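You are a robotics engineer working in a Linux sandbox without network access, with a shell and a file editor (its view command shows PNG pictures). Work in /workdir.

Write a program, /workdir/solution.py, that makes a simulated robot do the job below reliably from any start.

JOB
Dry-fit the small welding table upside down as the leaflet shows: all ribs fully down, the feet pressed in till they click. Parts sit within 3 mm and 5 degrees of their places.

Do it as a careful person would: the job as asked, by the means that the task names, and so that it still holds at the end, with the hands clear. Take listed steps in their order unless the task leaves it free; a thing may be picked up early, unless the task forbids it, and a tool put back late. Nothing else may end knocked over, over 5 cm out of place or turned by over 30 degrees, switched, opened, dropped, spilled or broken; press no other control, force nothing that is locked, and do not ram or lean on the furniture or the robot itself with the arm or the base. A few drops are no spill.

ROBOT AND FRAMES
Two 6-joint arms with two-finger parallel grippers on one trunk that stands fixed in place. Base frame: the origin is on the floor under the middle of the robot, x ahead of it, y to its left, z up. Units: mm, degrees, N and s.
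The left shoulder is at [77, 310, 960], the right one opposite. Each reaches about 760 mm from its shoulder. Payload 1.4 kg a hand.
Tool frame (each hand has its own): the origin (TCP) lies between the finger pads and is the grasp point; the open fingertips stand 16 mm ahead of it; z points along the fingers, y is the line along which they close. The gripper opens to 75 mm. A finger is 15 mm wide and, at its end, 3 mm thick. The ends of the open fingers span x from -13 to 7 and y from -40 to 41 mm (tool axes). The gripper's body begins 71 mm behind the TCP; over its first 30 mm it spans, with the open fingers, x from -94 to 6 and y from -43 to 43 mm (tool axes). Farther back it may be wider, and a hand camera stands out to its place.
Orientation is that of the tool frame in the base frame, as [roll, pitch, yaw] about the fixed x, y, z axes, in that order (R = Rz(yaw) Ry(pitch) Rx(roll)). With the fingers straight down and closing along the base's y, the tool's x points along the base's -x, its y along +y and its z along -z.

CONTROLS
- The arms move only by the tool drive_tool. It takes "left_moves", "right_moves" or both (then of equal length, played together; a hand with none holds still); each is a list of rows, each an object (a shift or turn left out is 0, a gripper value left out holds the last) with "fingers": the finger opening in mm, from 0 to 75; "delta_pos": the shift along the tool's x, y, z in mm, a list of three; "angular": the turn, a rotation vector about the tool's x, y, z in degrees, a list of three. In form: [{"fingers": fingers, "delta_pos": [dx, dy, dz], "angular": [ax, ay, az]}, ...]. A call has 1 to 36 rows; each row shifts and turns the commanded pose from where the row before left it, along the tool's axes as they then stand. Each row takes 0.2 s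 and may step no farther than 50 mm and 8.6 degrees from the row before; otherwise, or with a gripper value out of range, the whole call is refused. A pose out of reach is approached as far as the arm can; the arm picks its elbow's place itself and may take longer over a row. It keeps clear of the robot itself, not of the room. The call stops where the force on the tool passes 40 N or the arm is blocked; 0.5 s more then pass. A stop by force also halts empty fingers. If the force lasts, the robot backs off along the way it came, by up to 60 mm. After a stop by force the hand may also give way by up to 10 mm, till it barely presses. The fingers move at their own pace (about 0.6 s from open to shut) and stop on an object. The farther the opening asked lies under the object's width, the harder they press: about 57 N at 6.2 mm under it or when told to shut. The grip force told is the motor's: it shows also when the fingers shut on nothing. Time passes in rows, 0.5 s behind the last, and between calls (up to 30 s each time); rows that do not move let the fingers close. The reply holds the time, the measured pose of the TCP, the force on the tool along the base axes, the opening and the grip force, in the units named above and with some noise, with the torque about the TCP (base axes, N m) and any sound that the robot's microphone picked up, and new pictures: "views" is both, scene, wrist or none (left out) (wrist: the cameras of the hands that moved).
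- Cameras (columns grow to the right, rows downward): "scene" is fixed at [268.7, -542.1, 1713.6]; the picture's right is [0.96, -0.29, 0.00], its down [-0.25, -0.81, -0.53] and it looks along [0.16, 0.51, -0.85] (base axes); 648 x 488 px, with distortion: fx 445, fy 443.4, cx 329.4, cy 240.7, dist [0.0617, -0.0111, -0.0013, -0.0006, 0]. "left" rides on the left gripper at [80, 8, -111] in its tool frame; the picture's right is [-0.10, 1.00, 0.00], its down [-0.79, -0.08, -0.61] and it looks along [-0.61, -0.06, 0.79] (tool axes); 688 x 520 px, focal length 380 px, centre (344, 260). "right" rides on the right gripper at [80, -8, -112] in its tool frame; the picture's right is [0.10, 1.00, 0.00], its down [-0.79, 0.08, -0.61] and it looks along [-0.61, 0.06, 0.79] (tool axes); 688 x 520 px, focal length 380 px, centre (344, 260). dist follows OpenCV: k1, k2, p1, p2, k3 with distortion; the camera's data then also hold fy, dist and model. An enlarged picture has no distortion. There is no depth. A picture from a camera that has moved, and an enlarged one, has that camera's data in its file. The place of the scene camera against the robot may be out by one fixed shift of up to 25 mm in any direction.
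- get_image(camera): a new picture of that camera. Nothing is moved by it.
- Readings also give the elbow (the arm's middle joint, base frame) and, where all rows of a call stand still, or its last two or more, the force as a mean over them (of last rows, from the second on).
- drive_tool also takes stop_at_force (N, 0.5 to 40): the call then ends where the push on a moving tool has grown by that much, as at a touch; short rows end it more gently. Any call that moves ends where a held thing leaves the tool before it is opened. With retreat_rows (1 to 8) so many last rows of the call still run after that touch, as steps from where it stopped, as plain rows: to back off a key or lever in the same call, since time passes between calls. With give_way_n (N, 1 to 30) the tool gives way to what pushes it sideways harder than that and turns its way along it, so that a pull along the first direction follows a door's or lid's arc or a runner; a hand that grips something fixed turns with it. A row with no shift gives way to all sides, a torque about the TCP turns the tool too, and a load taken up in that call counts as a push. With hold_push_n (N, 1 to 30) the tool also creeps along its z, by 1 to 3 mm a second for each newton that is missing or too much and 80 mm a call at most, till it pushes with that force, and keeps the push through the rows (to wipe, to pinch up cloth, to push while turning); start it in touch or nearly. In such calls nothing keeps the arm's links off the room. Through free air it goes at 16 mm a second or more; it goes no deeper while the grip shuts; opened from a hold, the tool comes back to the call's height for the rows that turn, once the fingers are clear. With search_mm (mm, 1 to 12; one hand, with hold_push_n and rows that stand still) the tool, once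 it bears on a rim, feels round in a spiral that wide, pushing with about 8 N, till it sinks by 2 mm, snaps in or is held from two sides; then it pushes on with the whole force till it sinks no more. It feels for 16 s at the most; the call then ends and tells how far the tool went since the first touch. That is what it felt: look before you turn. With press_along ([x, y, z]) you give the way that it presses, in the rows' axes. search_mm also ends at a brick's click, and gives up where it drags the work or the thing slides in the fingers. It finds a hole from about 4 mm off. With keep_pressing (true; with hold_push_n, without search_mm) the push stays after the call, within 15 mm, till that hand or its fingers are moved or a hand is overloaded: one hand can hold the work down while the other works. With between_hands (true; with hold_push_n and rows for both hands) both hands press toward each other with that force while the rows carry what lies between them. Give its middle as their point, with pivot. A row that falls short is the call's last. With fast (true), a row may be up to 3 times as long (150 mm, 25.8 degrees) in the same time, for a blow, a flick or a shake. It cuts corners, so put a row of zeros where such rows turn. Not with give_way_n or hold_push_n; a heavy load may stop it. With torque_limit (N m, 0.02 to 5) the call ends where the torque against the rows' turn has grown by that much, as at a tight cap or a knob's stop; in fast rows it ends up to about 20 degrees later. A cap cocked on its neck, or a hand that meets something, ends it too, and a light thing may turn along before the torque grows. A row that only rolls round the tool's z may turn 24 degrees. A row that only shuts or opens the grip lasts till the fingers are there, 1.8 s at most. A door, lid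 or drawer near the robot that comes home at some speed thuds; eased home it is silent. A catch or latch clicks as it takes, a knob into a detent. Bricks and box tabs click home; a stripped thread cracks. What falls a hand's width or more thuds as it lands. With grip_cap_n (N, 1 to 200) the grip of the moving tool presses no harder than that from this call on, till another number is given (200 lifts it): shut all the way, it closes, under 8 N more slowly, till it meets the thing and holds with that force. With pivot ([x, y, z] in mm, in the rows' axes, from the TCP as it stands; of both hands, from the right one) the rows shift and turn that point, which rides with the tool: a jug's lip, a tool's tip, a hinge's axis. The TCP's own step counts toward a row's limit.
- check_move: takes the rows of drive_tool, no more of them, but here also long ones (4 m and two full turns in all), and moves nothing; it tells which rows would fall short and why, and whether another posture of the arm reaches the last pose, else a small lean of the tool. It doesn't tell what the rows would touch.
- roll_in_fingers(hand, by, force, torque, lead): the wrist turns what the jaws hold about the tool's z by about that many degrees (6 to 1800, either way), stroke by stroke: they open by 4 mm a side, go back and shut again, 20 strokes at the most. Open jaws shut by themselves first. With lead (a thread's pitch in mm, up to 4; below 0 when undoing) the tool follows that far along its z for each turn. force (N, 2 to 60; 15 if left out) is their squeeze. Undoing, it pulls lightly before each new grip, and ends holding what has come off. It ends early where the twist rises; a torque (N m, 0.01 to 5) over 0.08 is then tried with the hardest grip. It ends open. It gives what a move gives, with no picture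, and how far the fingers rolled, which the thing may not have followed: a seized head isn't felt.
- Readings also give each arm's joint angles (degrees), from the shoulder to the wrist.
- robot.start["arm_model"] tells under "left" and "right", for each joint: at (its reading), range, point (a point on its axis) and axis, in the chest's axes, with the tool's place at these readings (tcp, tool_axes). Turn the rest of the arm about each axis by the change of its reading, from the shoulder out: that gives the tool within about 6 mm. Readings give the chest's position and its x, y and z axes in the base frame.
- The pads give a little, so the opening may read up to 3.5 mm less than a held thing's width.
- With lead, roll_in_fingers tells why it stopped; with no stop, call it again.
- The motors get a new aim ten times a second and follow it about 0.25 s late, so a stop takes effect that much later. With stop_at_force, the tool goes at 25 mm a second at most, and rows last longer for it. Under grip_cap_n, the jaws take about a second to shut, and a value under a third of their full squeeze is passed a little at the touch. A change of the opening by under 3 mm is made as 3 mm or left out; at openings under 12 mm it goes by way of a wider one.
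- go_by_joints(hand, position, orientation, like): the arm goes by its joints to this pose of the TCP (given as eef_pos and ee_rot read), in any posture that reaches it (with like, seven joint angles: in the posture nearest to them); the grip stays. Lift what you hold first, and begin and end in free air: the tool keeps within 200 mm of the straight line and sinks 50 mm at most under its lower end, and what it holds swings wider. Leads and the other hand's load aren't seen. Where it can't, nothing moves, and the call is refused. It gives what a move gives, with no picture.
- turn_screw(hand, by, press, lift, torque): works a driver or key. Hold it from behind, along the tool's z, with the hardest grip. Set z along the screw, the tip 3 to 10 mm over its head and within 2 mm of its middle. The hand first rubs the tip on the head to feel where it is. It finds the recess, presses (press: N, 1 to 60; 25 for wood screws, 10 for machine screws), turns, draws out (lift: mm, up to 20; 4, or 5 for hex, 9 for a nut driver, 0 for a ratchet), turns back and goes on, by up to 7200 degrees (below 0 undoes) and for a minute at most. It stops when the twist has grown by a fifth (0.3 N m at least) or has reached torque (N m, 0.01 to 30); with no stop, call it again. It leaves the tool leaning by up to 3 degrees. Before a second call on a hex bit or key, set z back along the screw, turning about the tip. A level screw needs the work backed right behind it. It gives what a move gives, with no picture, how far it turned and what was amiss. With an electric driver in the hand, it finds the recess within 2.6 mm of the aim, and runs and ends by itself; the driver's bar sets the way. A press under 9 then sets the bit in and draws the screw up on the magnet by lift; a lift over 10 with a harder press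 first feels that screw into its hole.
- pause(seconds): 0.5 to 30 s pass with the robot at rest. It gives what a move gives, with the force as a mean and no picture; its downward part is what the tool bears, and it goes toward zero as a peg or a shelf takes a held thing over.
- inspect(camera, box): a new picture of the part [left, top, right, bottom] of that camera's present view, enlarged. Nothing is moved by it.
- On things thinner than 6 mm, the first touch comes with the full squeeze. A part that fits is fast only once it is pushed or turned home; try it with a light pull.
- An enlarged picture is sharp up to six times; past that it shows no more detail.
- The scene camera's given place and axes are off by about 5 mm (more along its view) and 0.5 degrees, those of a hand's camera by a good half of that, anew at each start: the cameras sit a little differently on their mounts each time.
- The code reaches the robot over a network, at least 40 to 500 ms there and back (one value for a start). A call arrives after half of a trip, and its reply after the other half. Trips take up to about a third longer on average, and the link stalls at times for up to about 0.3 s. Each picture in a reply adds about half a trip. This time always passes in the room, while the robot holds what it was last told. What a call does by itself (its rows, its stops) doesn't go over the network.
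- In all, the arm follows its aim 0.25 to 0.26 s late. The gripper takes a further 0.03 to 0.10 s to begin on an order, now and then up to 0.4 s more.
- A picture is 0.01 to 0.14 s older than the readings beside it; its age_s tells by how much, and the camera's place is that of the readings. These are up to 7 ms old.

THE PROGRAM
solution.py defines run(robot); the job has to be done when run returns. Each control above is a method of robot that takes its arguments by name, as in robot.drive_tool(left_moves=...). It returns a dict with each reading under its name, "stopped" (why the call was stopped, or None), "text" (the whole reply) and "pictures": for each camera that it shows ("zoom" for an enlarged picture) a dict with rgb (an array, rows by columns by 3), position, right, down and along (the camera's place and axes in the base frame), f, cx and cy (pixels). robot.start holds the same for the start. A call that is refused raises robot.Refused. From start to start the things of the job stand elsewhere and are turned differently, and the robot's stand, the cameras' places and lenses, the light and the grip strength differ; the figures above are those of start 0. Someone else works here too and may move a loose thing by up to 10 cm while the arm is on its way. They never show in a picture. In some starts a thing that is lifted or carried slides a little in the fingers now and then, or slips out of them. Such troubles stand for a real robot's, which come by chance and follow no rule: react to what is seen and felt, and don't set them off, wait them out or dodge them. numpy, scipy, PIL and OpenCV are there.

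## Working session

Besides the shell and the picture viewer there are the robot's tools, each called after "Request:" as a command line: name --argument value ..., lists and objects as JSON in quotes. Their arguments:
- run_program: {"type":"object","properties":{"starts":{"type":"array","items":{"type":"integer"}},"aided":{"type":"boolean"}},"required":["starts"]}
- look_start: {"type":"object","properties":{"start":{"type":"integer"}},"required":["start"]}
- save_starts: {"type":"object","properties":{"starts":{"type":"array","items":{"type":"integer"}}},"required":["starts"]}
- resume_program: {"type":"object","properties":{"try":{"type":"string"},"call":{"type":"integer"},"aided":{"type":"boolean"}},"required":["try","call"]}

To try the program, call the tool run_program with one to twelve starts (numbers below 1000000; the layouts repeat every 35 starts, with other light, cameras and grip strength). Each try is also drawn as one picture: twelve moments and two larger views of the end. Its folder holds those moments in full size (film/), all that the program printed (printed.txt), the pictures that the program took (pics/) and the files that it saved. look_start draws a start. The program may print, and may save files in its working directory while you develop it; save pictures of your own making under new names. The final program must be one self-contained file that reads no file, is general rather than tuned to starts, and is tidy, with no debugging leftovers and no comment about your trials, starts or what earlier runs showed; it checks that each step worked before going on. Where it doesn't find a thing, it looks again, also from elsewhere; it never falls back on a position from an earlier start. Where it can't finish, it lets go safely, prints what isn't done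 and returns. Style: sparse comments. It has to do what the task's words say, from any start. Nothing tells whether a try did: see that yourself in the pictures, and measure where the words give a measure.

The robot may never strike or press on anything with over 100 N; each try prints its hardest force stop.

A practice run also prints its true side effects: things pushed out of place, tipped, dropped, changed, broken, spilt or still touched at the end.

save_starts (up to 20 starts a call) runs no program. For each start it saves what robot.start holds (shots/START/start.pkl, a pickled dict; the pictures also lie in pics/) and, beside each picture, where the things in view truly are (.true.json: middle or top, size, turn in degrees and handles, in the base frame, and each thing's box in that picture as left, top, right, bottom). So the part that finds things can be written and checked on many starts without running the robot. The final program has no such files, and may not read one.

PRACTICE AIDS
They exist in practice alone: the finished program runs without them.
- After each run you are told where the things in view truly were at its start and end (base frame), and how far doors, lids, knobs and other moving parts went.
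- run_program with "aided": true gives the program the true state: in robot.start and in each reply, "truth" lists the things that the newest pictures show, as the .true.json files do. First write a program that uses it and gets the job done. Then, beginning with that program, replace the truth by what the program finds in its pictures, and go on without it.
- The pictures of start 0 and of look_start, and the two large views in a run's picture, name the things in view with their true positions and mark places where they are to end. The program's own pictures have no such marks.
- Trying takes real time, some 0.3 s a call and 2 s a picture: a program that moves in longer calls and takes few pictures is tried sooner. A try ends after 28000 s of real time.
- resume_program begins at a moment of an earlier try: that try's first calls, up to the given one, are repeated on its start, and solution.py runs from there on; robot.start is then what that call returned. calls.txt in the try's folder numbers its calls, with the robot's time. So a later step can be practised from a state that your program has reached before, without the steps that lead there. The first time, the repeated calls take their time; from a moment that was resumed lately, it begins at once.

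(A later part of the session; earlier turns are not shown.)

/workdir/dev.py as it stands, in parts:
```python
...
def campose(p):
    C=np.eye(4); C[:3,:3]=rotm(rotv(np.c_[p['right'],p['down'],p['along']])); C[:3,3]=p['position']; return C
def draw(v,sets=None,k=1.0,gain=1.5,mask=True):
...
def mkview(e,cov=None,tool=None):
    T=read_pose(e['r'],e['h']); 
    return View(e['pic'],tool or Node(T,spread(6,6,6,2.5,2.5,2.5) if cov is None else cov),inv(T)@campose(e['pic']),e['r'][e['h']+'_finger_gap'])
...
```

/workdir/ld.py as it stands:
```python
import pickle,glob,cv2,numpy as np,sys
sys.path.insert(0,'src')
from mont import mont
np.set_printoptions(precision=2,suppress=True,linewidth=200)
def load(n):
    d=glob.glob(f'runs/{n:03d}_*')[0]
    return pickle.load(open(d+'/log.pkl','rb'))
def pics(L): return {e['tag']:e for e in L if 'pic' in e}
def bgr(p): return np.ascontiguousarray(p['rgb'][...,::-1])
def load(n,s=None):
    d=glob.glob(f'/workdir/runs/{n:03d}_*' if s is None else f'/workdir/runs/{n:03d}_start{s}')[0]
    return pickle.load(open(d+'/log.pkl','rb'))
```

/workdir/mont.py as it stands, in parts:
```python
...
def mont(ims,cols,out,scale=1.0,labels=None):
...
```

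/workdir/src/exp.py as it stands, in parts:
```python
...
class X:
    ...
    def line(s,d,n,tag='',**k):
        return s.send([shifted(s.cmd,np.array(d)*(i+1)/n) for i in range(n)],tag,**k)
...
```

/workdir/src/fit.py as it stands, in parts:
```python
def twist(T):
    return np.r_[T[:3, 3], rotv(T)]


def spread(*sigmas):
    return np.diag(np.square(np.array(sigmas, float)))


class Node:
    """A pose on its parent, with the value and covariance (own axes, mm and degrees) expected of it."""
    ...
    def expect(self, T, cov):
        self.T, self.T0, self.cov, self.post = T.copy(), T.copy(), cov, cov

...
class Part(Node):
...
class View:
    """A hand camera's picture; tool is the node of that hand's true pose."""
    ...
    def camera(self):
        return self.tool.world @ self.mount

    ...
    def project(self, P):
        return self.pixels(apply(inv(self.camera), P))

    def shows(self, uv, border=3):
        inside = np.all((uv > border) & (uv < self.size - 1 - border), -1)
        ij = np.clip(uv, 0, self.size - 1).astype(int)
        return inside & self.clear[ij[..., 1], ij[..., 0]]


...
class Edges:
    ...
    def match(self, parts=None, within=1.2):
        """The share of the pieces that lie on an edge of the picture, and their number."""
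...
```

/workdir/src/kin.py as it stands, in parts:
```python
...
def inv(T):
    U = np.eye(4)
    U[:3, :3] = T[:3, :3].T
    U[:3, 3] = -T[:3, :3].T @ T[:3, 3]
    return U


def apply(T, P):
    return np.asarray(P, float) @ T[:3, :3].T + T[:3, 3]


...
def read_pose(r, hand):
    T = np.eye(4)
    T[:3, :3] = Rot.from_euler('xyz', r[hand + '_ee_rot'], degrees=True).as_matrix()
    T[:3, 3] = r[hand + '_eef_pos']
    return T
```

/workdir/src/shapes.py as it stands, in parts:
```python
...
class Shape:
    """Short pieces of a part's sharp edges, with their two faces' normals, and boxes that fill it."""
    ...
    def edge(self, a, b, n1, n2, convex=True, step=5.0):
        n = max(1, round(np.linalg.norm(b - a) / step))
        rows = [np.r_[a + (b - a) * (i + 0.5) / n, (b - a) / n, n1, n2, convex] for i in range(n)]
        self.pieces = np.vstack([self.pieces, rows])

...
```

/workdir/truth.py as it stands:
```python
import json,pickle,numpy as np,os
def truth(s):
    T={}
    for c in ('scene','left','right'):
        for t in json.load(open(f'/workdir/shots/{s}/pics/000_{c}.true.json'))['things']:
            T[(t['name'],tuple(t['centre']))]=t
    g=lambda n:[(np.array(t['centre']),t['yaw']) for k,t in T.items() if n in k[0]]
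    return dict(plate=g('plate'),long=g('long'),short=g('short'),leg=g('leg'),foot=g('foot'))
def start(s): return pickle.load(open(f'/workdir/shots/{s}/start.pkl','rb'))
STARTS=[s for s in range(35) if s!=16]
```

Request:
run_program --starts '[25,26,27,28,29,30,31,32,33,34]'

```text
start 25: the program ran to its end; ended at 60 s after 46 calls; force stops 0; side effects: none; picture: runs/014_start25/film.png
truly, at the start (base frame, mm): slotted table plate middle [396.0, 1.0, 743.0], turned -10.0 degrees; long tabbed rib middle [437.0, 278.0, 773.0], turned -6.0 degrees; long tabbed rib middle [434.0, 242.0, 773.0], turned -6.0 degrees; long tabbed rib middle [430.0, 207.0, 773.0], turned -6.0 degrees; long tabbed rib middle [426.0, 171.0, 773.0], turned -6.0 degrees; short cross rib middle [488.0, -256.0, 770.0], turned -6.0 degrees; short cross rib middle [484.0, -292.0, 770.0], turned -6.0 degrees; short cross rib middle [481.0, -328.0, 770.0], turned -6.0 degrees; short cross rib middle [477.0, -364.0, 770.0], turned -6.0 degrees; short cross rib middle [474.0, -400.0, 770.0], turned -6.0 degrees; short cross rib middle [470.0, -436.0, 770.0], turned -6.0 degrees; square tube leg middle [336.0, 386.0, 800.0], turned 89.0 degrees; square tube leg middle [252.0, 397.0, 800.0], turned 62.0 degrees; square tube leg middle [436.0, 402.0, 800.0], turned -97.0 degrees; square tube leg middle [230.0, 310.0, 800.0], turned 15.0 degrees; push-in foot middle [284.0, -533.0, 752.0], turned -20.0 degrees
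truly, at the end (base frame, mm): slotted table plate middle [396.0, 1.0, 743.0], turned -10.0 degrees; long tabbed rib middle [437.0, 278.0, 773.0], turned -6.0 degrees; long tabbed rib middle [434.0, 242.0, 773.0], turned -6.0 degrees; long tabbed rib middle [430.0, 207.0, 773.0], turned -6.0 degrees; long tabbed rib middle [426.0, 171.0, 773.0], turned -6.0 degrees; short cross rib middle [488.0, -256.0, 770.0], turned -6.0 degrees; short cross rib middle [484.0, -292.0, 770.0], turned -6.0 degrees; short cross rib middle [481.0, -328.0, 770.0], turned -6.0 degrees; short cross rib middle [477.0, -364.0, 770.0], turned -6.0 degrees; short cross rib middle [474.0, -400.0, 770.0], turned -6.0 degrees; short cross rib middle [470.0, -436.0, 770.0], turned -6.0 degrees; square tube leg middle [336.0, 386.0, 800.0], turned 89.0 degrees; square tube leg middle [252.0, 397.0, 800.0], turned 62.0 degrees; square tube leg middle [436.0, 402.0, 800.0], turned -97.0 degrees; square tube leg middle [230.0, 310.0, 800.0], turned 15.0 degrees; push-in foot middle [284.0, -533.0, 752.0], turned -20.0 degrees

start 26: the program ran to its end; ended at 72 s after 46 calls; force stops 0; side effects: none; picture: runs/014_start26/film.png
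truly, at the start (base frame, mm): slotted table plate middle [414.0, -66.0, 743.0], turned -86.0 degrees; long tabbed rib middle [410.0, 243.0, 773.0], turned 0.0 degrees; long tabbed rib middle [410.0, 207.0, 773.0], turned 0.0 degrees; long tabbed rib middle [410.0, 171.0, 773.0], turned 0.0 degrees; long tabbed rib middle [410.0, 135.0, 773.0], turned 0.0 degrees; short cross rib middle [474.0, -286.0, 770.0], turned 20.0 degrees; short cross rib middle [486.0, -320.0, 770.0], turned 20.0 degrees; short cross rib middle [499.0, -353.0, 770.0], turned 20.0 degrees; short cross rib middle [511.0, -387.0, 770.0], turned 20.0 degrees; short cross rib middle [523.0, -421.0, 770.0], turned 20.0 degrees; short cross rib middle [536.0, -455.0, 770.0], turned 20.0 degrees; square tube leg middle [212.0, 99.0, 800.0], turned -154.0 degrees; square tube leg middle [410.0, 301.0, 800.0], turned 10.0 degrees; square tube leg middle [569.0, 102.0, 800.0], turned 179.0 degrees; square tube leg middle [230.0, 336.0, 800.0], turned 121.0 degrees; push-in foot middle [232.0, -126.0, 752.0], turned 153.0 degrees
truly, at the end (base frame, mm): slotted table plate middle [414.0, -66.0, 743.0], turned -86.0 degrees; long tabbed rib middle [410.0, 243.0, 773.0], turned 0.0 degrees; long tabbed rib middle [410.0, 207.0, 773.0], turned 0.0 degrees; long tabbed rib middle [410.0, 171.0, 773.0], turned 0.0 degrees; long tabbed rib middle [410.0, 135.0, 773.0], turned 0.0 degrees; short cross rib middle [474.0, -286.0, 770.0], turned 20.0 degrees; short cross rib middle [486.0, -320.0, 770.0], turned 20.0 degrees; short cross rib middle [499.0, -353.0, 770.0], turned 20.0 degrees; short cross rib middle [511.0, -387.0, 770.0], turned 20.0 degrees; short cross rib middle [523.0, -421.0,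 770.0], turned 20.0 degrees; short cross rib middle [536.0, -455.0, 770.0], turned 20.0 degrees; square tube leg middle [212.0, 99.0, 800.0], turned -154.0 degrees; square tube leg middle [410.0, 301.0, 800.0], turned 10.0 degrees; square tube leg middle [569.0, 102.0, 800.0], turned 179.0 degrees; square tube leg middle [230.0, 336.0, 800.0], turned 121.0 degrees; push-in foot middle [232.0, -126.0, 752.0], turned 153.0 degrees

start 27: the program ran to its end; ended at 60 s after 46 calls; force stops 0; side effects: none; picture: runs/014_start27/film.png
truly, at the start (base frame, mm): slotted table plate middle [462.0, -38.0, 743.0], turned -89.0 degrees; long tabbed rib middle [411.0, 269.0, 773.0], turned 10.0 degrees; long tabbed rib middle [417.0, 233.0, 773.0], turned 10.0 degrees; long tabbed rib middle [424.0, 198.0, 773.0], turned 10.0 degrees; long tabbed rib middle [430.0, 162.0, 773.0], turned 10.0 degrees; short cross rib middle [508.0, -262.0, 770.0], turned 25.0 degrees; short cross rib middle [523.0, -295.0, 770.0], turned 25.0 degrees; short cross rib middle [539.0, -328.0, 770.0], turned 25.0 degrees; short cross rib middle [554.0, -360.0, 770.0], turned 25.0 degrees; short cross rib middle [570.0, -393.0, 770.0], turned 25.0 degrees; short cross rib middle [585.0, -425.0, 770.0], turned 25.0 degrees; square tube leg middle [362.0, 336.0, 800.0], turned -28.0 degrees; square tube leg middle [371.0, 417.0, 800.0], turned -63.0 degrees; square tube leg middle [654.0, 325.0, 800.0], turned -36.0 degrees; square tube leg middle [558.0, 415.0, 800.0], turned 136.0 degrees; push-in foot middle [328.0, -303.0, 752.0], turned -98.0 degrees
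truly, at the end (base frame, mm): slotted table plate middle [462.0, -38.0, 743.0], turned -89.0 degrees; long tabbed rib middle [411.0, 269.0, 773.0], turned 10.0 degrees; long tabbed rib middle [417.0, 233.0, 773.0], turned 10.0 degrees; long tabbed rib middle [424.0, 198.0, 773.0], turned 10.0 degrees; long tabbed rib middle [430.0, 162.0, 773.0], turned 10.0 degrees; short cross rib middle [508.0, -262.0, 770.0], turned 25.0 degrees; short cross rib middle [523.0, -295.0, 770.0], turned 25.0 degrees; short cross rib middle [554.0, -360.0, 770.0], turned 25.0 degrees; short cross rib middle [570.0, -393.0, 770.0], turned 25.0 degrees; short cross rib middle [585.0, -425.0, 770.0], turned 25.0 degrees; square tube leg middle [362.0, 336.0, 800.0], turned -28.0 degrees; square tube leg middle [371.0, 417.0, 800.0], turned -63.0 degrees; square tube leg middle [654.0, 325.0, 800.0], turned -36.0 degrees; square tube leg middle [558.0, 415.0, 800.0], turned 136.0 degrees; push-in foot middle [328.0, -303.0, 752.0], turned -98.0 degrees; push-in foot middle [289.0, -56.0, 752.0], turned 103.0 degrees

start 28: the program ran to its end; ended at 71 s after 46 calls; force stops 0; side effects: none; picture: runs/014_start28/film.png
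truly, at the start (base frame, mm): slotted table plate middle [543.0, 16.0, 743.0], turned -91.0 degrees; long tabbed rib middle [507.0, 327.0, 773.0], turned 7.0 degrees; long tabbed rib middle [512.0, 291.0, 773.0], turned 7.0 degrees; long tabbed rib middle [516.0, 255.0, 773.0], turned 7.0 degrees; long tabbed rib middle [520.0, 220.0, 773.0], turned 7.0 degrees; short cross rib middle [526.0, -187.0, 770.0], turned 0.0 degrees; short cross rib middle [526.0, -223.0, 770.0], turned 0.0 degrees; short cross rib middle [526.0, -259.0, 770.0], turned 0.0 degrees; short cross rib middle [526.0, -295.0, 770.0], turned 0.0 degrees; short cross rib middle [526.0, -331.0, 770.0], turned 0.0 degrees; short cross rib middle [526.0, -367.0, 770.0], turned 0.0 degrees; square tube leg middle [336.0, 125.0, 800.0], turned 92.0 degrees; square tube leg middle [509.0, 387.0, 800.0], turned 162.0 degrees; square tube leg middle [645.0, 459.0, 800.0], turned 167.0 degrees; square tube leg middle [489.0, 462.0, 800.0], turned -66.0 degrees; push-in foot middle [412.0, -406.0, 752.0], turned 130.0 degrees
truly, at the end (base frame, mm): slotted table plate middle [543.0, 16.0, 743.0], turned -91.0 degrees; long tabbed rib middle [507.0, 327.0, 773.0], turned 7.0 degrees; long tabbed rib middle [512.0, 291.0, 773.0], turned 7.0 degrees; long tabbed rib middle [516.0, 255.0, 773.0], turned 7.0 degrees; long tabbed rib middle [520.0, 220.0, 773.0], turned 7.0 degrees; short cross rib middle [526.0, -187.0, 770.0], turned 0.0 degrees; short cross rib middle [526.0, -223.0, 770.0], turned 0.0 degrees; short cross rib middle [526.0, -259.0, 770.0], turned 0.0 degrees; short cross rib middle [526.0, -295.0, 770.0], turned 0.0 degrees; short cross rib middle [526.0, -331.0, 770.0], turned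 0.0 degrees; short cross rib middle [526.0, -367.0, 770.0], turned 0.0 degrees; square tube leg middle [336.0, 125.0, 800.0], turned 92.0 degrees; square tube leg middle [509.0, 387.0, 800.0], turned 162.0 degrees; square tube leg middle [645.0, 459.0, 800.0], turned 167.0 degrees; square tube leg middle [489.0, 462.0, 800.0], turned -66.0 degrees; push-in foot middle [412.0, -406.0, 752.0], turned 130.0 degrees

start 29: the program ran to its end; ended at 68 s after 46 calls; force stops 0; side effects: none; picture: runs/014_start29/film.png
truly, at the start (base frame, mm): slotted table plate middle [483.0, -3.0, 743.0], turned -82.0 degrees; long tabbed rib middle [374.0, 328.0, 773.0], turned 8.0 degrees; long tabbed rib middle [379.0, 292.0, 773.0], turned 8.0 degrees; long tabbed rib middle [384.0, 257.0, 773.0], turned 8.0 degrees; long tabbed rib middle [389.0, 221.0, 773.0], turned 8.0 degrees; short cross rib middle [525.0, -235.0, 770.0], turned -12.0 degrees; short cross rib middle [517.0, -271.0, 770.0], turned -12.0 degrees; short cross rib middle [510.0, -306.0, 770.0], turned -12.0 degrees; short cross rib middle [503.0, -341.0, 770.0], turned -12.0 degrees; short cross rib middle [495.0, -376.0, 770.0], turned -12.0 degrees; short cross rib middle [488.0, -411.0, 770.0], turned -12.0 degrees; square tube leg middle [452.0, 405.0, 800.0], turned 7.0 degrees; square tube leg middle [365.0, 474.0, 800.0], turned 82.0 degrees; square tube leg middle [552.0, 393.0, 800.0], turned 90.0 degrees; square tube leg middle [531.0, 472.0, 800.0], turned -87.0 degrees; push-in foot middle [277.0, -23.0, 752.0], turned -163.0 degrees
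truly, at the end (base frame, mm): slotted table plate middle [483.0, -3.0, 743.0], turned -82.0 degrees; long tabbed rib middle [374.0, 328.0, 773.0], turned 8.0 degrees; long tabbed rib middle [379.0, 292.0, 773.0], turned 8.0 degrees; long tabbed rib middle [384.0, 257.0, 773.0], turned 8.0 degrees; long tabbed rib middle [389.0, 221.0, 773.0], turned 8.0 degrees; short cross rib middle [525.0, -235.0, 770.0], turned -12.0 degrees; short cross rib middle [517.0, -271.0, 770.0], turned -12.0 degrees; short cross rib middle [510.0, -306.0, 770.0], turned -12.0 degrees; short cross rib middle [503.0, -341.0, 770.0], turned -12.0 degrees; short cross rib middle [495.0, -376.0, 770.0], turned -12.0 degrees; short cross rib middle [488.0, -411.0, 770.0], turned -12.0 degrees; square tube leg middle [452.0, 405.0, 800.0], turned 7.0 degrees; square tube leg middle [365.0, 474.0, 800.0], turned 82.0 degrees; square tube leg middle [552.0, 393.0, 800.0], turned 90.0 degrees; square tube leg middle [531.0, 472.0, 800.0], turned -87.0 degrees; push-in foot middle [277.0, -23.0, 752.0], turned -163.0 degrees

start 30: the program ran to its end; ended at 71 s after 46 calls; force stops 0; side effects: none; picture: runs/014_start30/film.png
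truly, at the start (base frame, mm): slotted table plate middle [480.0, 26.0, 743.0], turned -91.0 degrees; long tabbed rib middle [385.0, 406.0, 773.0], turned 8.0 degrees; long tabbed rib middle [391.0, 370.0, 773.0], turned 8.0 degrees; long tabbed rib middle [396.0, 335.0, 773.0], turned 8.0 degrees; long tabbed rib middle [401.0, 299.0, 773.0], turned 8.0 degrees; short cross rib middle [519.0, -178.0, 770.0], turned 12.0 degrees; short cross rib middle [527.0, -214.0, 770.0], turned 12.0 degrees; short cross rib middle [534.0, -249.0, 770.0], turned 12.0 degrees; short cross rib middle [542.0, -284.0, 770.0], turned 12.0 degrees; short cross rib middle [549.0, -319.0, 770.0], turned 12.0 degrees; short cross rib middle [556.0, -355.0, 770.0], turned 12.0 degrees; square tube leg middle [282.0, 142.0, 800.0], turned 39.0 degrees; square tube leg middle [365.0, 539.0, 800.0], turned 66.0 degrees; square tube leg middle [637.0, 266.0, 800.0], turned -102.0 degrees; square tube leg middle [558.0, 242.0, 800.0], turned -84.0 degrees; push-in foot middle [285.0, -185.0, 752.0], turned 16.0 degrees
truly, at the end (base frame, mm): slotted table plate middle [480.0, 26.0, 743.0], turned -91.0 degrees; long tabbed rib middle [385.0, 406.0, 773.0], turned 8.0 degrees; long tabbed rib middle [391.0, 370.0, 773.0], turned 8.0 degrees; long tabbed rib middle [396.0, 335.0, 773.0], turned 8.0 degrees; long tabbed rib middle [401.0, 299.0, 773.0], turned 8.0 degrees; short cross rib middle [519.0, -178.0, 770.0], turned 12.0 degrees; short cross rib middle [527.0, -214.0, 770.0], turned 12.0 degrees; short cross rib middle [534.0, -249.0, 770.0], turned 12.0 degrees; short cross rib middle [542.0, -284.0, 770.0], turned 12.0 degrees; short cross rib middle [549.0, -319.0, 770.0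], turned 12.0 degrees; short cross rib middle [556.0, -355.0, 770.0], turned 12.0 degrees; square tube leg middle [282.0, 142.0, 800.0], turned 39.0 degrees; square tube leg middle [365.0, 539.0, 800.0], turned 66.0 degrees; square tube leg middle [637.0, 266.0, 800.0], turned -102.0 degrees; square tube leg middle [558.0, 242.0, 800.0], turned -84.0 degrees; push-in foot middle [285.0, -185.0, 752.0], turned 16.0 degrees

start 31: the program ran to its end; ended at 70 s after 46 calls; force stops 0; side effects: none; picture: runs/014_start31/film.png
truly, at the start (base frame, mm): slotted table plate middle [455.0, 9.0, 743.0], turned -179.0 degrees; long tabbed rib middle [390.0, 292.0, 773.0], turned 0.0 degrees; long tabbed rib middle [389.0, 256.0, 773.0], turned 0.0 degrees; long tabbed rib middle [389.0, 220.0, 773.0], turned 0.0 degrees; long tabbed rib middle [389.0, 184.0, 773.0], turned 0.0 degrees; short cross rib middle [538.0, -208.0, 770.0], turned -10.0 degrees; short cross rib middle [532.0, -243.0, 770.0], turned -10.0 degrees; short cross rib middle [526.0, -279.0, 770.0], turned -10.0 degrees; short cross rib middle [519.0, -314.0, 770.0], turned -10.0 degrees; short cross rib middle [513.0, -350.0, 770.0], turned -10.0 degrees; short cross rib middle [507.0, -385.0, 770.0], turned -10.0 degrees; square tube leg middle [461.0, 390.0, 800.0], turned 176.0 degrees; square tube leg middle [292.0, 555.0, 800.0], turned -73.0 degrees; square tube leg middle [603.0, 237.0, 800.0], turned 118.0 degrees; square tube leg middle [391.0, 491.0, 800.0], turned 71.0 degrees; push-in foot middle [380.0, -274.0, 752.0], turned 106.0 degrees
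truly, at the end (base frame, mm): slotted table plate middle [455.0, 9.0, 743.0], turned -179.0 degrees; long tabbed rib middle [390.0, 292.0, 773.0], turned 0.0 degrees; long tabbed rib middle [389.0, 256.0, 773.0], turned 0.0 degrees; long tabbed rib middle [389.0, 220.0, 773.0], turned 0.0 degrees; long tabbed rib middle [389.0, 184.0, 773.0], turned 0.0 degrees; short cross rib middle [538.0, -208.0, 770.0], turned -10.0 degrees; short cross rib middle [532.0, -243.0, 770.0], turned -10.0 degrees; short cross rib middle [526.0, -279.0, 770.0], turned -10.0 degrees; short cross rib middle [519.0, -314.0, 770.0], turned -10.0 degrees; short cross rib middle [513.0, -350.0, 770.0], turned -10.0 degrees; short cross rib middle [507.0, -385.0, 770.0], turned -10.0 degrees; square tube leg middle [461.0, 390.0, 800.0], turned 176.0 degrees; square tube leg middle [292.0, 555.0, 800.0], turned -73.0 degrees; square tube leg middle [603.0, 237.0, 800.0], turned 118.0 degrees; square tube leg middle [391.0, 491.0, 800.0], turned 71.0 degrees; push-in foot middle [380.0, -274.0, 752.0], turned 106.0 degrees

start 32: the program ran to its end; ended at 74 s after 46 calls; force stops 0; side effects: none; picture: runs/014_start32/film.png
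truly, at the start (base frame, mm): slotted table plate middle [451.0, -72.0, 743.0], turned -88.0 degrees; long tabbed rib middle [372.0, 275.0, 773.0], turned 2.0 degrees; long tabbed rib middle [373.0, 239.0, 773.0], turned 2.0 degrees; long tabbed rib middle [374.0, 203.0, 773.0], turned 2.0 degrees; long tabbed rib middle [375.0, 167.0, 773.0], turned 2.0 degrees; short cross rib middle [447.0, -279.0, 770.0], turned 4.0 degrees; short cross rib middle [449.0, -315.0, 770.0], turned 4.0 degrees; short cross rib middle [451.0, -351.0, 770.0], turned 4.0 degrees; short cross rib middle [453.0, -386.0, 770.0], turned 4.0 degrees; short cross rib middle [456.0, -422.0, 770.0], turned 4.0 degrees; short cross rib middle [458.0, -458.0, 770.0], turned 4.0 degrees; square tube leg middle [399.0, 339.0, 800.0], turned 167.0 degrees; square tube leg middle [279.0, 342.0, 800.0], turned 45.0 degrees; square tube leg middle [298.0, 426.0, 800.0], turned 34.0 degrees; square tube leg middle [509.0, 426.0, 800.0], turned 137.0 degrees; push-in foot middle [390.0, -589.0, 752.0], turned -168.0 degrees
truly, at the end (base frame, mm): slotted table plate middle [451.0, -72.0, 743.0], turned -88.0 degrees; long tabbed rib middle [372.0, 275.0, 773.0], turned 2.0 degrees; long tabbed rib middle [373.0, 239.0, 773.0], turned 2.0 degrees; long tabbed rib middle [374.0, 203.0, 773.0], turned 2.0 degrees; long tabbed rib middle [375.0, 167.0, 773.0], turned 2.0 degrees; short cross rib middle [447.0, -279.0, 770.0], turned 4.0 degrees; short cross rib middle [449.0, -315.0, 770.0], turned 4.0 degrees; short cross rib middle [451.0, -351.0, 770.0], turned 4.0 degrees; short cross rib middle [453.0, -386.0, 770.0], turned 4.0 degrees; short cross rib middle [456.0, -422.0, 770.0], turned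 4.0 degrees; short cross rib middle [458.0, -458.0, 770.0], turned 4.0 degrees; square tube leg middle [399.0, 339.0, 800.0], turned 167.0 degrees; square tube leg middle [279.0, 342.0, 800.0], turned 45.0 degrees; square tube leg middle [298.0, 426.0, 800.0], turned 34.0 degrees; square tube leg middle [509.0, 426.0, 800.0], turned 137.0 degrees; push-in foot middle [390.0, -589.0, 752.0], turned -168.0 degrees

start 33: the program ran to its end; ended at 64 s after 46 calls; force stops 0; side effects: none; picture: runs/014_start33/film.png
truly, at the start (base frame, mm): slotted table plate middle [376.0, -98.0, 743.0], turned -139.0 degrees; long tabbed rib middle [425.0, 235.0, 773.0], turned 1.0 degrees; long tabbed rib middle [426.0, 199.0, 773.0], turned 1.0 degrees; long tabbed rib middle [426.0, 163.0, 773.0], turned 1.0 degrees; long tabbed rib middle [427.0, 127.0, 773.0], turned 1.0 degrees; short cross rib middle [510.0, -337.0, 770.0], turned -3.0 degrees; short cross rib middle [509.0, -373.0, 770.0], turned -3.0 degrees; short cross rib middle [507.0, -409.0, 770.0], turned -3.0 degrees; short cross rib middle [505.0, -445.0, 770.0], turned -3.0 degrees; short cross rib middle [504.0, -481.0, 770.0], turned -3.0 degrees; short cross rib middle [502.0, -517.0, 770.0], turned -3.0 degrees; square tube leg middle [234.0, 189.0, 800.0], turned -69.0 degrees; square tube leg middle [547.0, 318.0, 800.0], turned -176.0 degrees; square tube leg middle [308.0, 300.0, 800.0], turned 0.0 degrees; square tube leg middle [604.0, 16.0, 800.0], turned 54.0 degrees; push-in foot middle [365.0, -438.0, 752.0], turned 31.0 degrees
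truly, at the end (base frame, mm): slotted table plate middle [376.0, -98.0, 743.0], turned -139.0 degrees; long tabbed rib middle [425.0, 235.0, 773.0], turned 1.0 degrees; long tabbed rib middle [426.0, 199.0, 773.0], turned 1.0 degrees; long tabbed rib middle [426.0, 163.0, 773.0], turned 1.0 degrees; long tabbed rib middle [427.0, 127.0, 773.0], turned 1.0 degrees; short cross rib middle [510.0, -337.0, 770.0], turned -3.0 degrees; short cross rib middle [509.0, -373.0, 770.0], turned -3.0 degrees; short cross rib middle [507.0, -409.0, 770.0], turned -3.0 degrees; short cross rib middle [505.0, -445.0, 770.0], turned -3.0 degrees; short cross rib middle [504.0, -481.0, 770.0], turned -3.0 degrees; short cross rib middle [502.0, -517.0, 770.0], turned -3.0 degrees; square tube leg middle [234.0, 189.0, 800.0], turned -69.0 degrees; square tube leg middle [547.0, 318.0, 800.0], turned -176.0 degrees; square tube leg middle [308.0, 300.0, 800.0], turned 0.0 degrees; square tube leg middle [604.0, 16.0, 800.0], turned 54.0 degrees; push-in foot middle [365.0, -438.0, 752.0], turned 31.0 degrees

start 34: the program ran to its end; ended at 72 s after 46 calls; force stops 0; side effects: none; picture: runs/014_start34/film.png
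truly, at the start (base frame, mm): slotted table plate middle [426.0, -41.0, 743.0], turned -89.0 degrees; long tabbed rib middle [387.0, 267.0, 773.0], turned -6.0 degrees; long tabbed rib middle [383.0, 231.0, 773.0], turned -6.0 degrees; long tabbed rib middle [379.0, 195.0, 773.0], turned -6.0 degrees; long tabbed rib middle [375.0, 160.0, 773.0], turned -6.0 degrees; short cross rib middle [484.0, -271.0, 770.0], turned 16.0 degrees; short cross rib middle [494.0, -306.0, 770.0], turned 16.0 degrees; short cross rib middle [503.0, -341.0, 770.0], turned 16.0 degrees; short cross rib middle [513.0, -375.0, 770.0], turned 16.0 degrees; short cross rib middle [523.0, -410.0, 770.0], turned 16.0 degrees; short cross rib middle [532.0, -445.0, 770.0], turned 16.0 degrees; square tube leg middle [434.0, 351.0, 800.0], turned 108.0 degrees; square tube leg middle [483.0, 414.0, 800.0], turned -84.0 degrees; square tube leg middle [383.0, 371.0, 800.0], turned 97.0 degrees; square tube leg middle [607.0, 288.0, 800.0], turned -82.0 degrees; push-in foot middle [275.0, -480.0, 752.0], turned -1.0 degrees
truly, at the end (base frame, mm): slotted table plate middle [426.0, -41.0, 743.0], turned -89.0 degrees; long tabbed rib middle [387.0, 267.0, 773.0], turned -6.0 degrees; long tabbed rib middle [383.0, 231.0, 773.0], turned -6.0 degrees; long tabbed rib middle [379.0, 195.0, 773.0], turned -6.0 degrees; long tabbed rib middle [375.0, 160.0, 773.0], turned -6.0 degrees; short cross rib middle [484.0, -271.0, 770.0], turned 16.0 degrees; short cross rib middle [494.0, -306.0, 770.0], turned 16.0 degrees; short cross rib middle [503.0, -341.0, 770.0], turned 16.0 degrees; short cross rib middle [513.0, -375.0, 770.0], turned 16.0 degrees; short cross rib middle [523.0, -410.0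, 770.0], turned 16.0 degrees; short cross rib middle [532.0, -445.0, 770.0], turned 16.0 degrees; square tube leg middle [434.0, 351.0, 800.0], turned 108.0 degrees; square tube leg middle [483.0, 414.0, 800.0], turned -84.0 degrees; square tube leg middle [383.0, 371.0, 800.0], turned 97.0 degrees; square tube leg middle [607.0, 288.0, 800.0], turned -82.0 degrees; push-in foot middle [275.0, -480.0, 752.0], turned -1.0 degrees
```

```bash
cd /workdir
cat >> dev.py <<'E'
def survey(s): return [e for e in load(12 if s<12 else 13 if s<25 else 14,s) if 'pic' in e]
E
cat > t11.py <<'E'
from dev import *
import warnings; warnings.simplefilter('ignore')
ims=[]
X,Y=np.meshgrid(np.arange(900,100,-4.),np.arange(760,-760,-4.),indexing='ij'); P=np.dstack([X,Y,np.full_like(X,743)])
for s in STARTS[::2][:16]:
    S=[]
    for e in survey(s):
        v=mkview(e); uv=v.project(P); ok=v.shows(uv)&(apply(inv(v.camera),P)[...,2]>50)&(np.linalg.norm(P-v.camera[:3,3],axis=-1)<650)
        im=cv2.remap(v.rgb,uv.astype(np.float32),None,cv2.INTER_LINEAR).astype(np.float32); im[~ok]=np.nan; S.append(im)
    ims.append(np.nan_to_num(np.nanmedian(S,0)).astype(np.uint8)[...,::-1].copy())
mont(ims,4,'v/m.png',1.0,STARTS[::2])
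E
python3 t11.py
```

```text
(no output)
```

View /workdir/v/m.png

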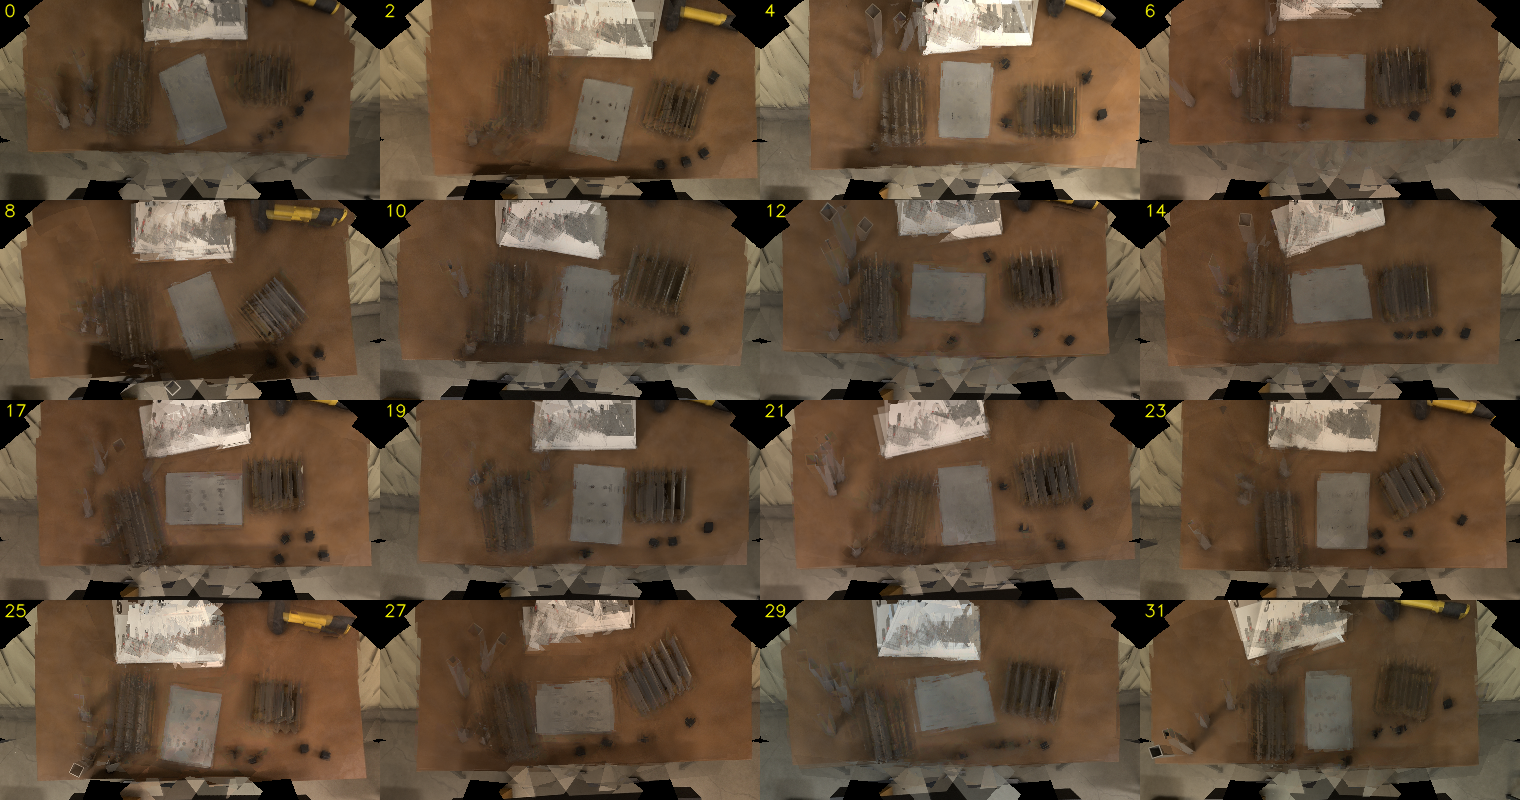

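```bash
cd /workdir; cat t8.py | head -60; cat > t12.py <<'E'
from dev import *
ims=[]
for s in (0,5,9,13):
    for e in survey(s)[:2]:
        im=cv2.convertScaleAbs(bgr(e['pic']),alpha=1.8); ims.append(im[170:420,130:560])
mont(ims,4,'v/m.png',1.0)
E
python3 t12.py
```

```text
from dev import *
from scipy.optimize import least_squares
out=pickle.load(open('cal.pkl','rb'))
def torque(c,q):
    J=c.joints(q); T=c.fk(q); az=np.radians(q[0]); u=np.array([np.cos(az),np.sin(az),0])
    com=apply(T,[-44,0,-110]); ms=[(1.2,(J[0]+J[1])/2),(1.0,(J[1]+J[2])/2),(0.6,J[2]),(1.0,com)]
    t=[sum(m*9.81*((p-J[k])@u)/1000 for m,p in ms[i:]) for k,i in ((0,0),(1,1),(2,3))]
    R=rotm((0,0,q[0]))@rotm((0,sum(q[1:4]),0)); t5=np.cross(com-J[3],[0,0,-9.81])@R[:,0]/1000
    return np.array([0,*t,t5,0])
for (s,h),D in out.items():
    c=Chain(start(s),h); D=[x for x in D if x['tag']=='cal' and x['m'][0]>.8]
    tq=[torque(c,x['q']) for x in D]
    for name,sig in (('off',[3]*6+[1e-3]*6+[1e-3]*6+[1e-3]*6),('+tool',[3]*6+[2,2,2,.4,.4,.4]+[1e-3]*6+[1e-3]*6),('+sag',[3]*6+[2,2,2,.4,.4,.4]+[.3,.3,.3,1,1,1]+[1e-3]*6),('+base',[3]*6+[2,2,2,.4,.4,.4]+[.3,.3,.3,1,1,1]+[3,3,3,.5,.5,.5])):
        sig=np.array(sig)
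        def res(p,raw=False):
            R=[]
            for x,t in zip(D,tq):
                B=frame(c.base)@frame(p[18:21],p[21:24])@frame(-c.base)
                T=B@c.fk(x['q']+p[:6]+p[12:18]*t)@frame(p[6:9],p[9:12]); r=twist(inv(T)@x['true'])
                R.append(r if raw else np.linalg.solve(np.linalg.cholesky(x['post']+spread(.7,.7,.7,.1,.1,.1)),r))
            return np.array(R) if raw else np.r_[np.ravel(R),p/sig]
        o=least_squares(res,np.zeros(24),x_scale=sig,max_nfev=8)
        if name in('off','+sag','+base'): print(s,h,name,'rms',res(o.x,True).std(0),'off',o.x[:6].round(1),*([] if name=='off' else ['tool',o.x[6:12].round(1),'sag',o.x[13:17]]),*([o.x[18:].round(1)] if name=='+base' else []))
```

View /workdir/v/m.png

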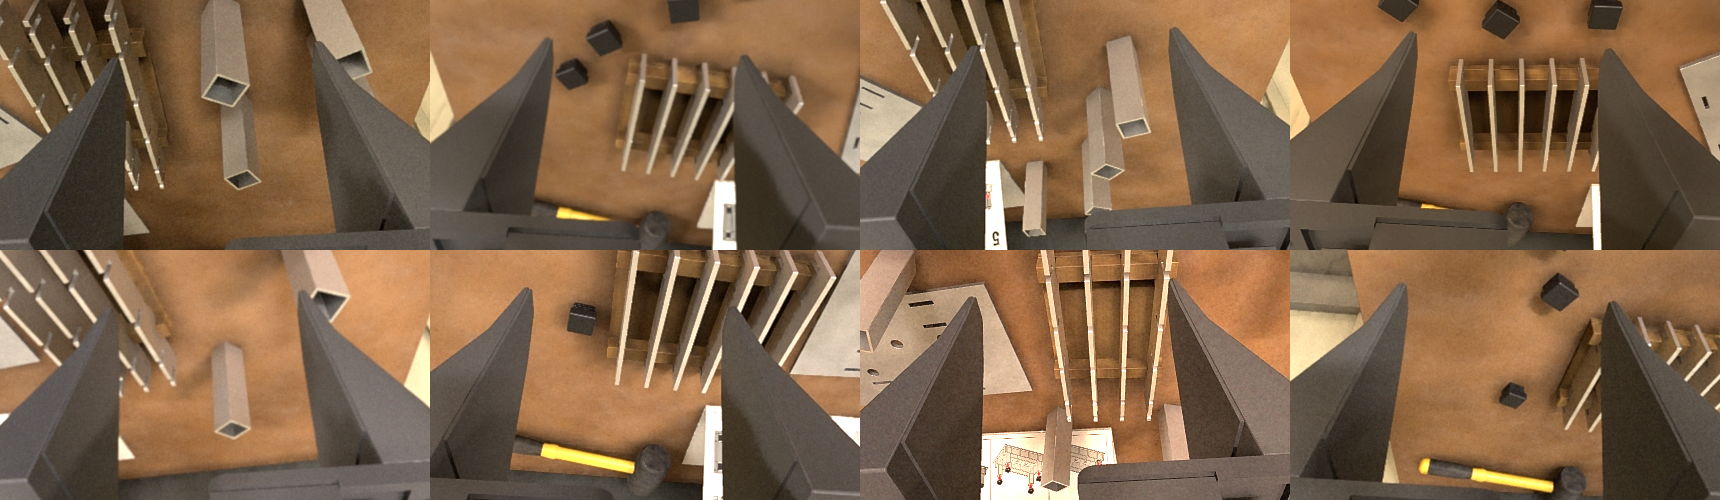

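```bash
cd /workdir; cat > t13.py <<'E'
from dev import *
# rectify the finger area on the plane x=7 (outer edges) and y=+-gap/2 (inner-back edges), aligned on tips
D=[]
for s in STARTS:
    L=survey(s)
    for h in ('left','right'):
        es=[e for e in L if e['h']==h]
        T=read_pose(es[0]['r'],h)
        cl=np.median([e['pic']['rgb'] for e in es[1:]],0).astype(np.uint8)
        D.append(dict(s=s,h=h,open=es[0]['pic']['rgb'],closed=cl,gap=es[0]['r'][h+'_finger_gap'],gap2=es[1]['r'][h+'_finger_gap'],mount=inv(T)@campose(es[0]['pic']),pic={k:es[0]['pic'][k] for k in('f','cx','cy')}))
pickle.dump(D,open('fing.pkl','wb'))
M=np.array([twist(d['mount']) for d in D]); 
for h in (0,1): print(M[h::2].mean(0),M[h::2].std(0))
print(np.std([d['gap'] for d in D]),np.mean([d['gap'] for d in D]),np.mean([d['gap2'] for d in D]),np.std([d['gap2'] for d in D]))
ims=[]
for d in (D[0],D[11]):
    for key,gap in (('open',75),('closed',0)):
        v=View({**d['pic'],'rgb':d[key]},Node(np.eye(4)),d['mount'],gap)
        Y,Z=np.meshgrid(np.arange(-20,40,1/6.),np.arange(25,-60,-1/6.)); P=np.dstack([np.full_like(Y,7),Y+gap/2,Z])
        im=cv2.remap(d[key],v.project(P).astype(np.float32),None,cv2.INTER_CUBIC); im=cv2.convertScaleAbs(im[...,::-1].copy(),alpha=2.2)
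        for k in range(0,60,10): cv2.line(im,(k*6,0),(k*6,8),(0,255,0))
        for k in range(5,85,10): cv2.line(im,(0,k*6),(8,k*6),(0,255,0))
        ims.append(im)
mont(ims,4,'v/m.png')
E
python3 t13.py
```

```text
[  79.9     8.09 -112.75  -28.42  -31.37   91.77] [0.89 0.67 0.31 0.06 0.07 0.06]
[  80.03   -8.12 -112.28  -30.56  -27.7    81.11] [0.81 0.67 0.3  0.07 0.09 0.07]
0.08177316926151305 75.00882352941179 0.0 0.0
```

View /workdir/v/m.png

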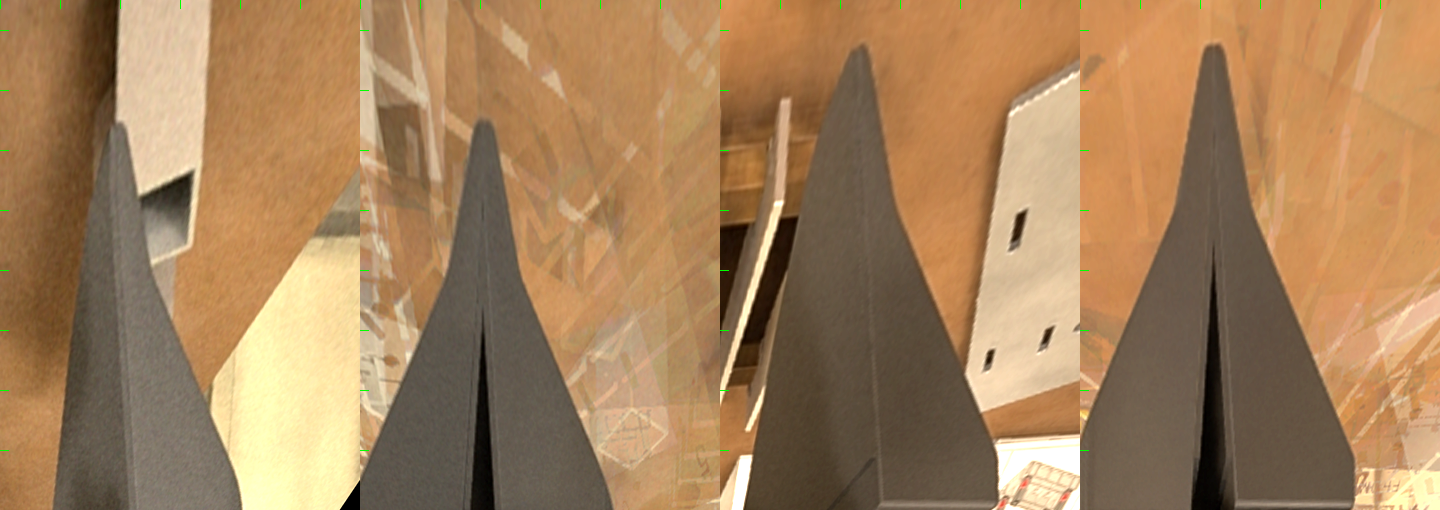

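```bash
cd /workdir; cat > t14.py <<'E'
from dev import *
D=pickle.load(open('fing.pkl','rb'))
for h in ('left','right'):
    M=np.array([twist(inv(read_pose(start(s),h))@campose(start(s)['pictures'][h])) for s in STARTS[:12]]); print(h,M.mean(0),M.std(0))
for d in D:
    st=start(d['s']); d['mount']=inv(read_pose(st,d['h']))@campose(st['pictures'][d['h']])
def fingers(gap,outer,back):
    s=Shape([[(0,0,0),(0,0,0)]]); X=np.array([1.,0,0])
    for side in (-1,1):
        P=[np.array([x,side*(gap/2+y),z]) for x,y,z in outer]
        for a,b in zip(P,P[1:]): s.edge(a,b,X,X,step=2.5)
        if gap:
            P=[np.array([x,side*gap/2,z]) for x,z in back]
            for a,b in zip(P,P[1:]): s.edge(a,b,X,X,step=2.5)
    return s
outer=np.array([(7,0,15.),(7,1.6,14),(7,6.3,-12),(7,21,-47)]); back=np.array([(0,14.),(-14,-5),(-35,-26)])
def do(d,outer,back):
    F=Node(np.eye(4),spread(3.5,3,3.5,.4,.4,.4)); sets=[]
    tool=Node(np.eye(4)); views=[];parts=[]
    v=View({**d['pic'],'rgb':d['closed']},tool,d['mount'],0); v.clear[:]=True
    p=Part('foot',np.eye(4),None,F); p.shape=fingers(0,outer,back); s1=fit([v],[p],[F],[])
    v2=View({**d['pic'],'rgb':d['open']},tool,d['mount'],75); v2.clear[:]=True
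    p2=Part('foot',np.eye(4),None,F); p2.shape=fingers(75,outer,back)
    F.expect(F.T,np.linalg.inv(np.linalg.inv(F.post))*1.0); s2=fit([v2],[p2],[F],[])
    return F,s1+s2
R=[do(d,outer,back) for d in D]
T=np.array([twist(F.T) for F,_ in R]); print(T[::2].mean(0),T[1::2].mean(0),T.std(0)); print(np.mean([[e.match()[0] for e in s] for _,s in R],0))
mont([draw(e.view,[e],2,2,False)[340:760,300:1100] for k in (0,11) for e in R[k][1]],2,'v/m.png')
E
python3 t14.py
```

```text
left [  79.97    8.32 -112.88  -28.44  -31.37   91.78] [0.85 0.53 0.21 0.05 0.08 0.05]
right [  80.08   -8.26 -112.41  -30.55  -27.72   81.12] [0.86 0.43 0.14 0.05 0.06 0.05]
[ 1.01  1.09 -4.75  0.04  0.08  0.07] [ 1.01 -0.89 -4.01 -0.02  0.09 -0.07] [2.57 2.32 2.59 0.2  0.15 0.2 ]
[1.   0.61]
```

View /workdir/v/m.png

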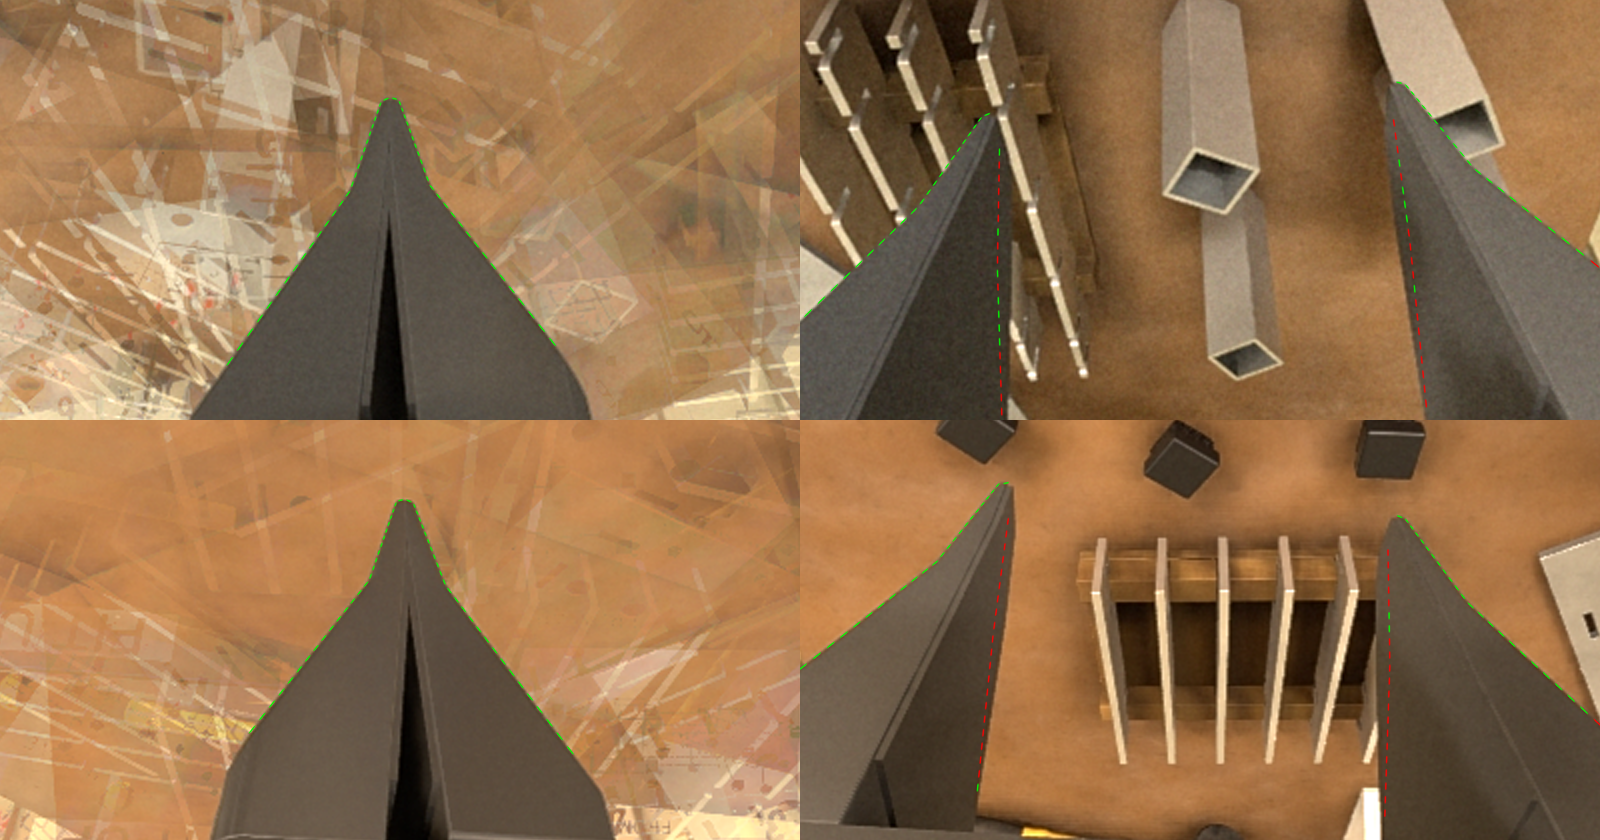

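```bash
cd /workdir; cat > t15.py <<'E'
from dev import *
for s in (0,1,2,3):
    L=survey(s); st=start(s)
    for h in ('left','right'):
        M0=inv(read_pose(st,h))@campose(st['pictures'][h])
        M=np.array([twist(inv(read_pose(e['r'],h))@campose(e['pic'])) for e in L if e['h']==h]); print(s,h,twist(M0),M.mean(0),M.std(0))
print(L[0]['pic'].keys(), L[0]['pic'].get('age_s'))
E
python3 t15.py
```

```text
0 left [  79.09    7.93 -112.85  -28.45  -31.51   91.76] [  79.14    7.87 -112.53  -28.4   -31.45   91.79] [0.32 0.46 0.21 0.07 0.07 0.04]
0 right [  80.78   -8.05 -112.44  -30.54  -27.79   81.18] [  80.69   -7.71 -112.39  -30.51  -27.76   81.13] [0.46 0.72 0.27 0.06 0.1  0.05]
1 left [  78.96    8.38 -113.09  -28.5   -31.28   91.76] [  78.99    8.2  -112.58  -28.49  -31.38   91.81] [0.44 0.54 0.38 0.06 0.04 0.05]
1 right [  80.78   -8.25 -112.14  -30.61  -27.66   81.08] [  80.53   -8.08 -112.52  -30.59  -27.72   81.14] [0.49 0.55 0.2  0.06 0.04 0.08]
2 left [  80.88    7.29 -112.6   -28.5   -31.38   91.76] [  80.36    7.29 -112.73  -28.44  -31.36   91.8 ] [0.52 0.57 0.21 0.06 0.07 0.09]
2 right [  78.92   -7.65 -112.5   -30.57  -27.67   81.16] [  79.34   -7.29 -112.11  -30.58  -27.71   81.13] [0.43 0.57 0.34 0.06 0.12 0.05]
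3 left [  80.12    8.98 -112.88  -28.41  -31.34   91.84] [  80.09    8.72 -112.95  -28.41  -31.36   91.8 ] [0.69 0.53 0.15 0.04 0.05 0.03]
3 right [  79.73   -9.04 -112.47  -30.47  -27.72   81.17] [  79.8    -8.75 -112.48  -30.51  -27.7    81.15] [0.74 0.41 0.31 0.04 0.06 0.05]
dict_keys(['position', 'right', 'down', 'along', 'f', 'cx', 'cy', 'age_s', 'rgb']) 0.044
```

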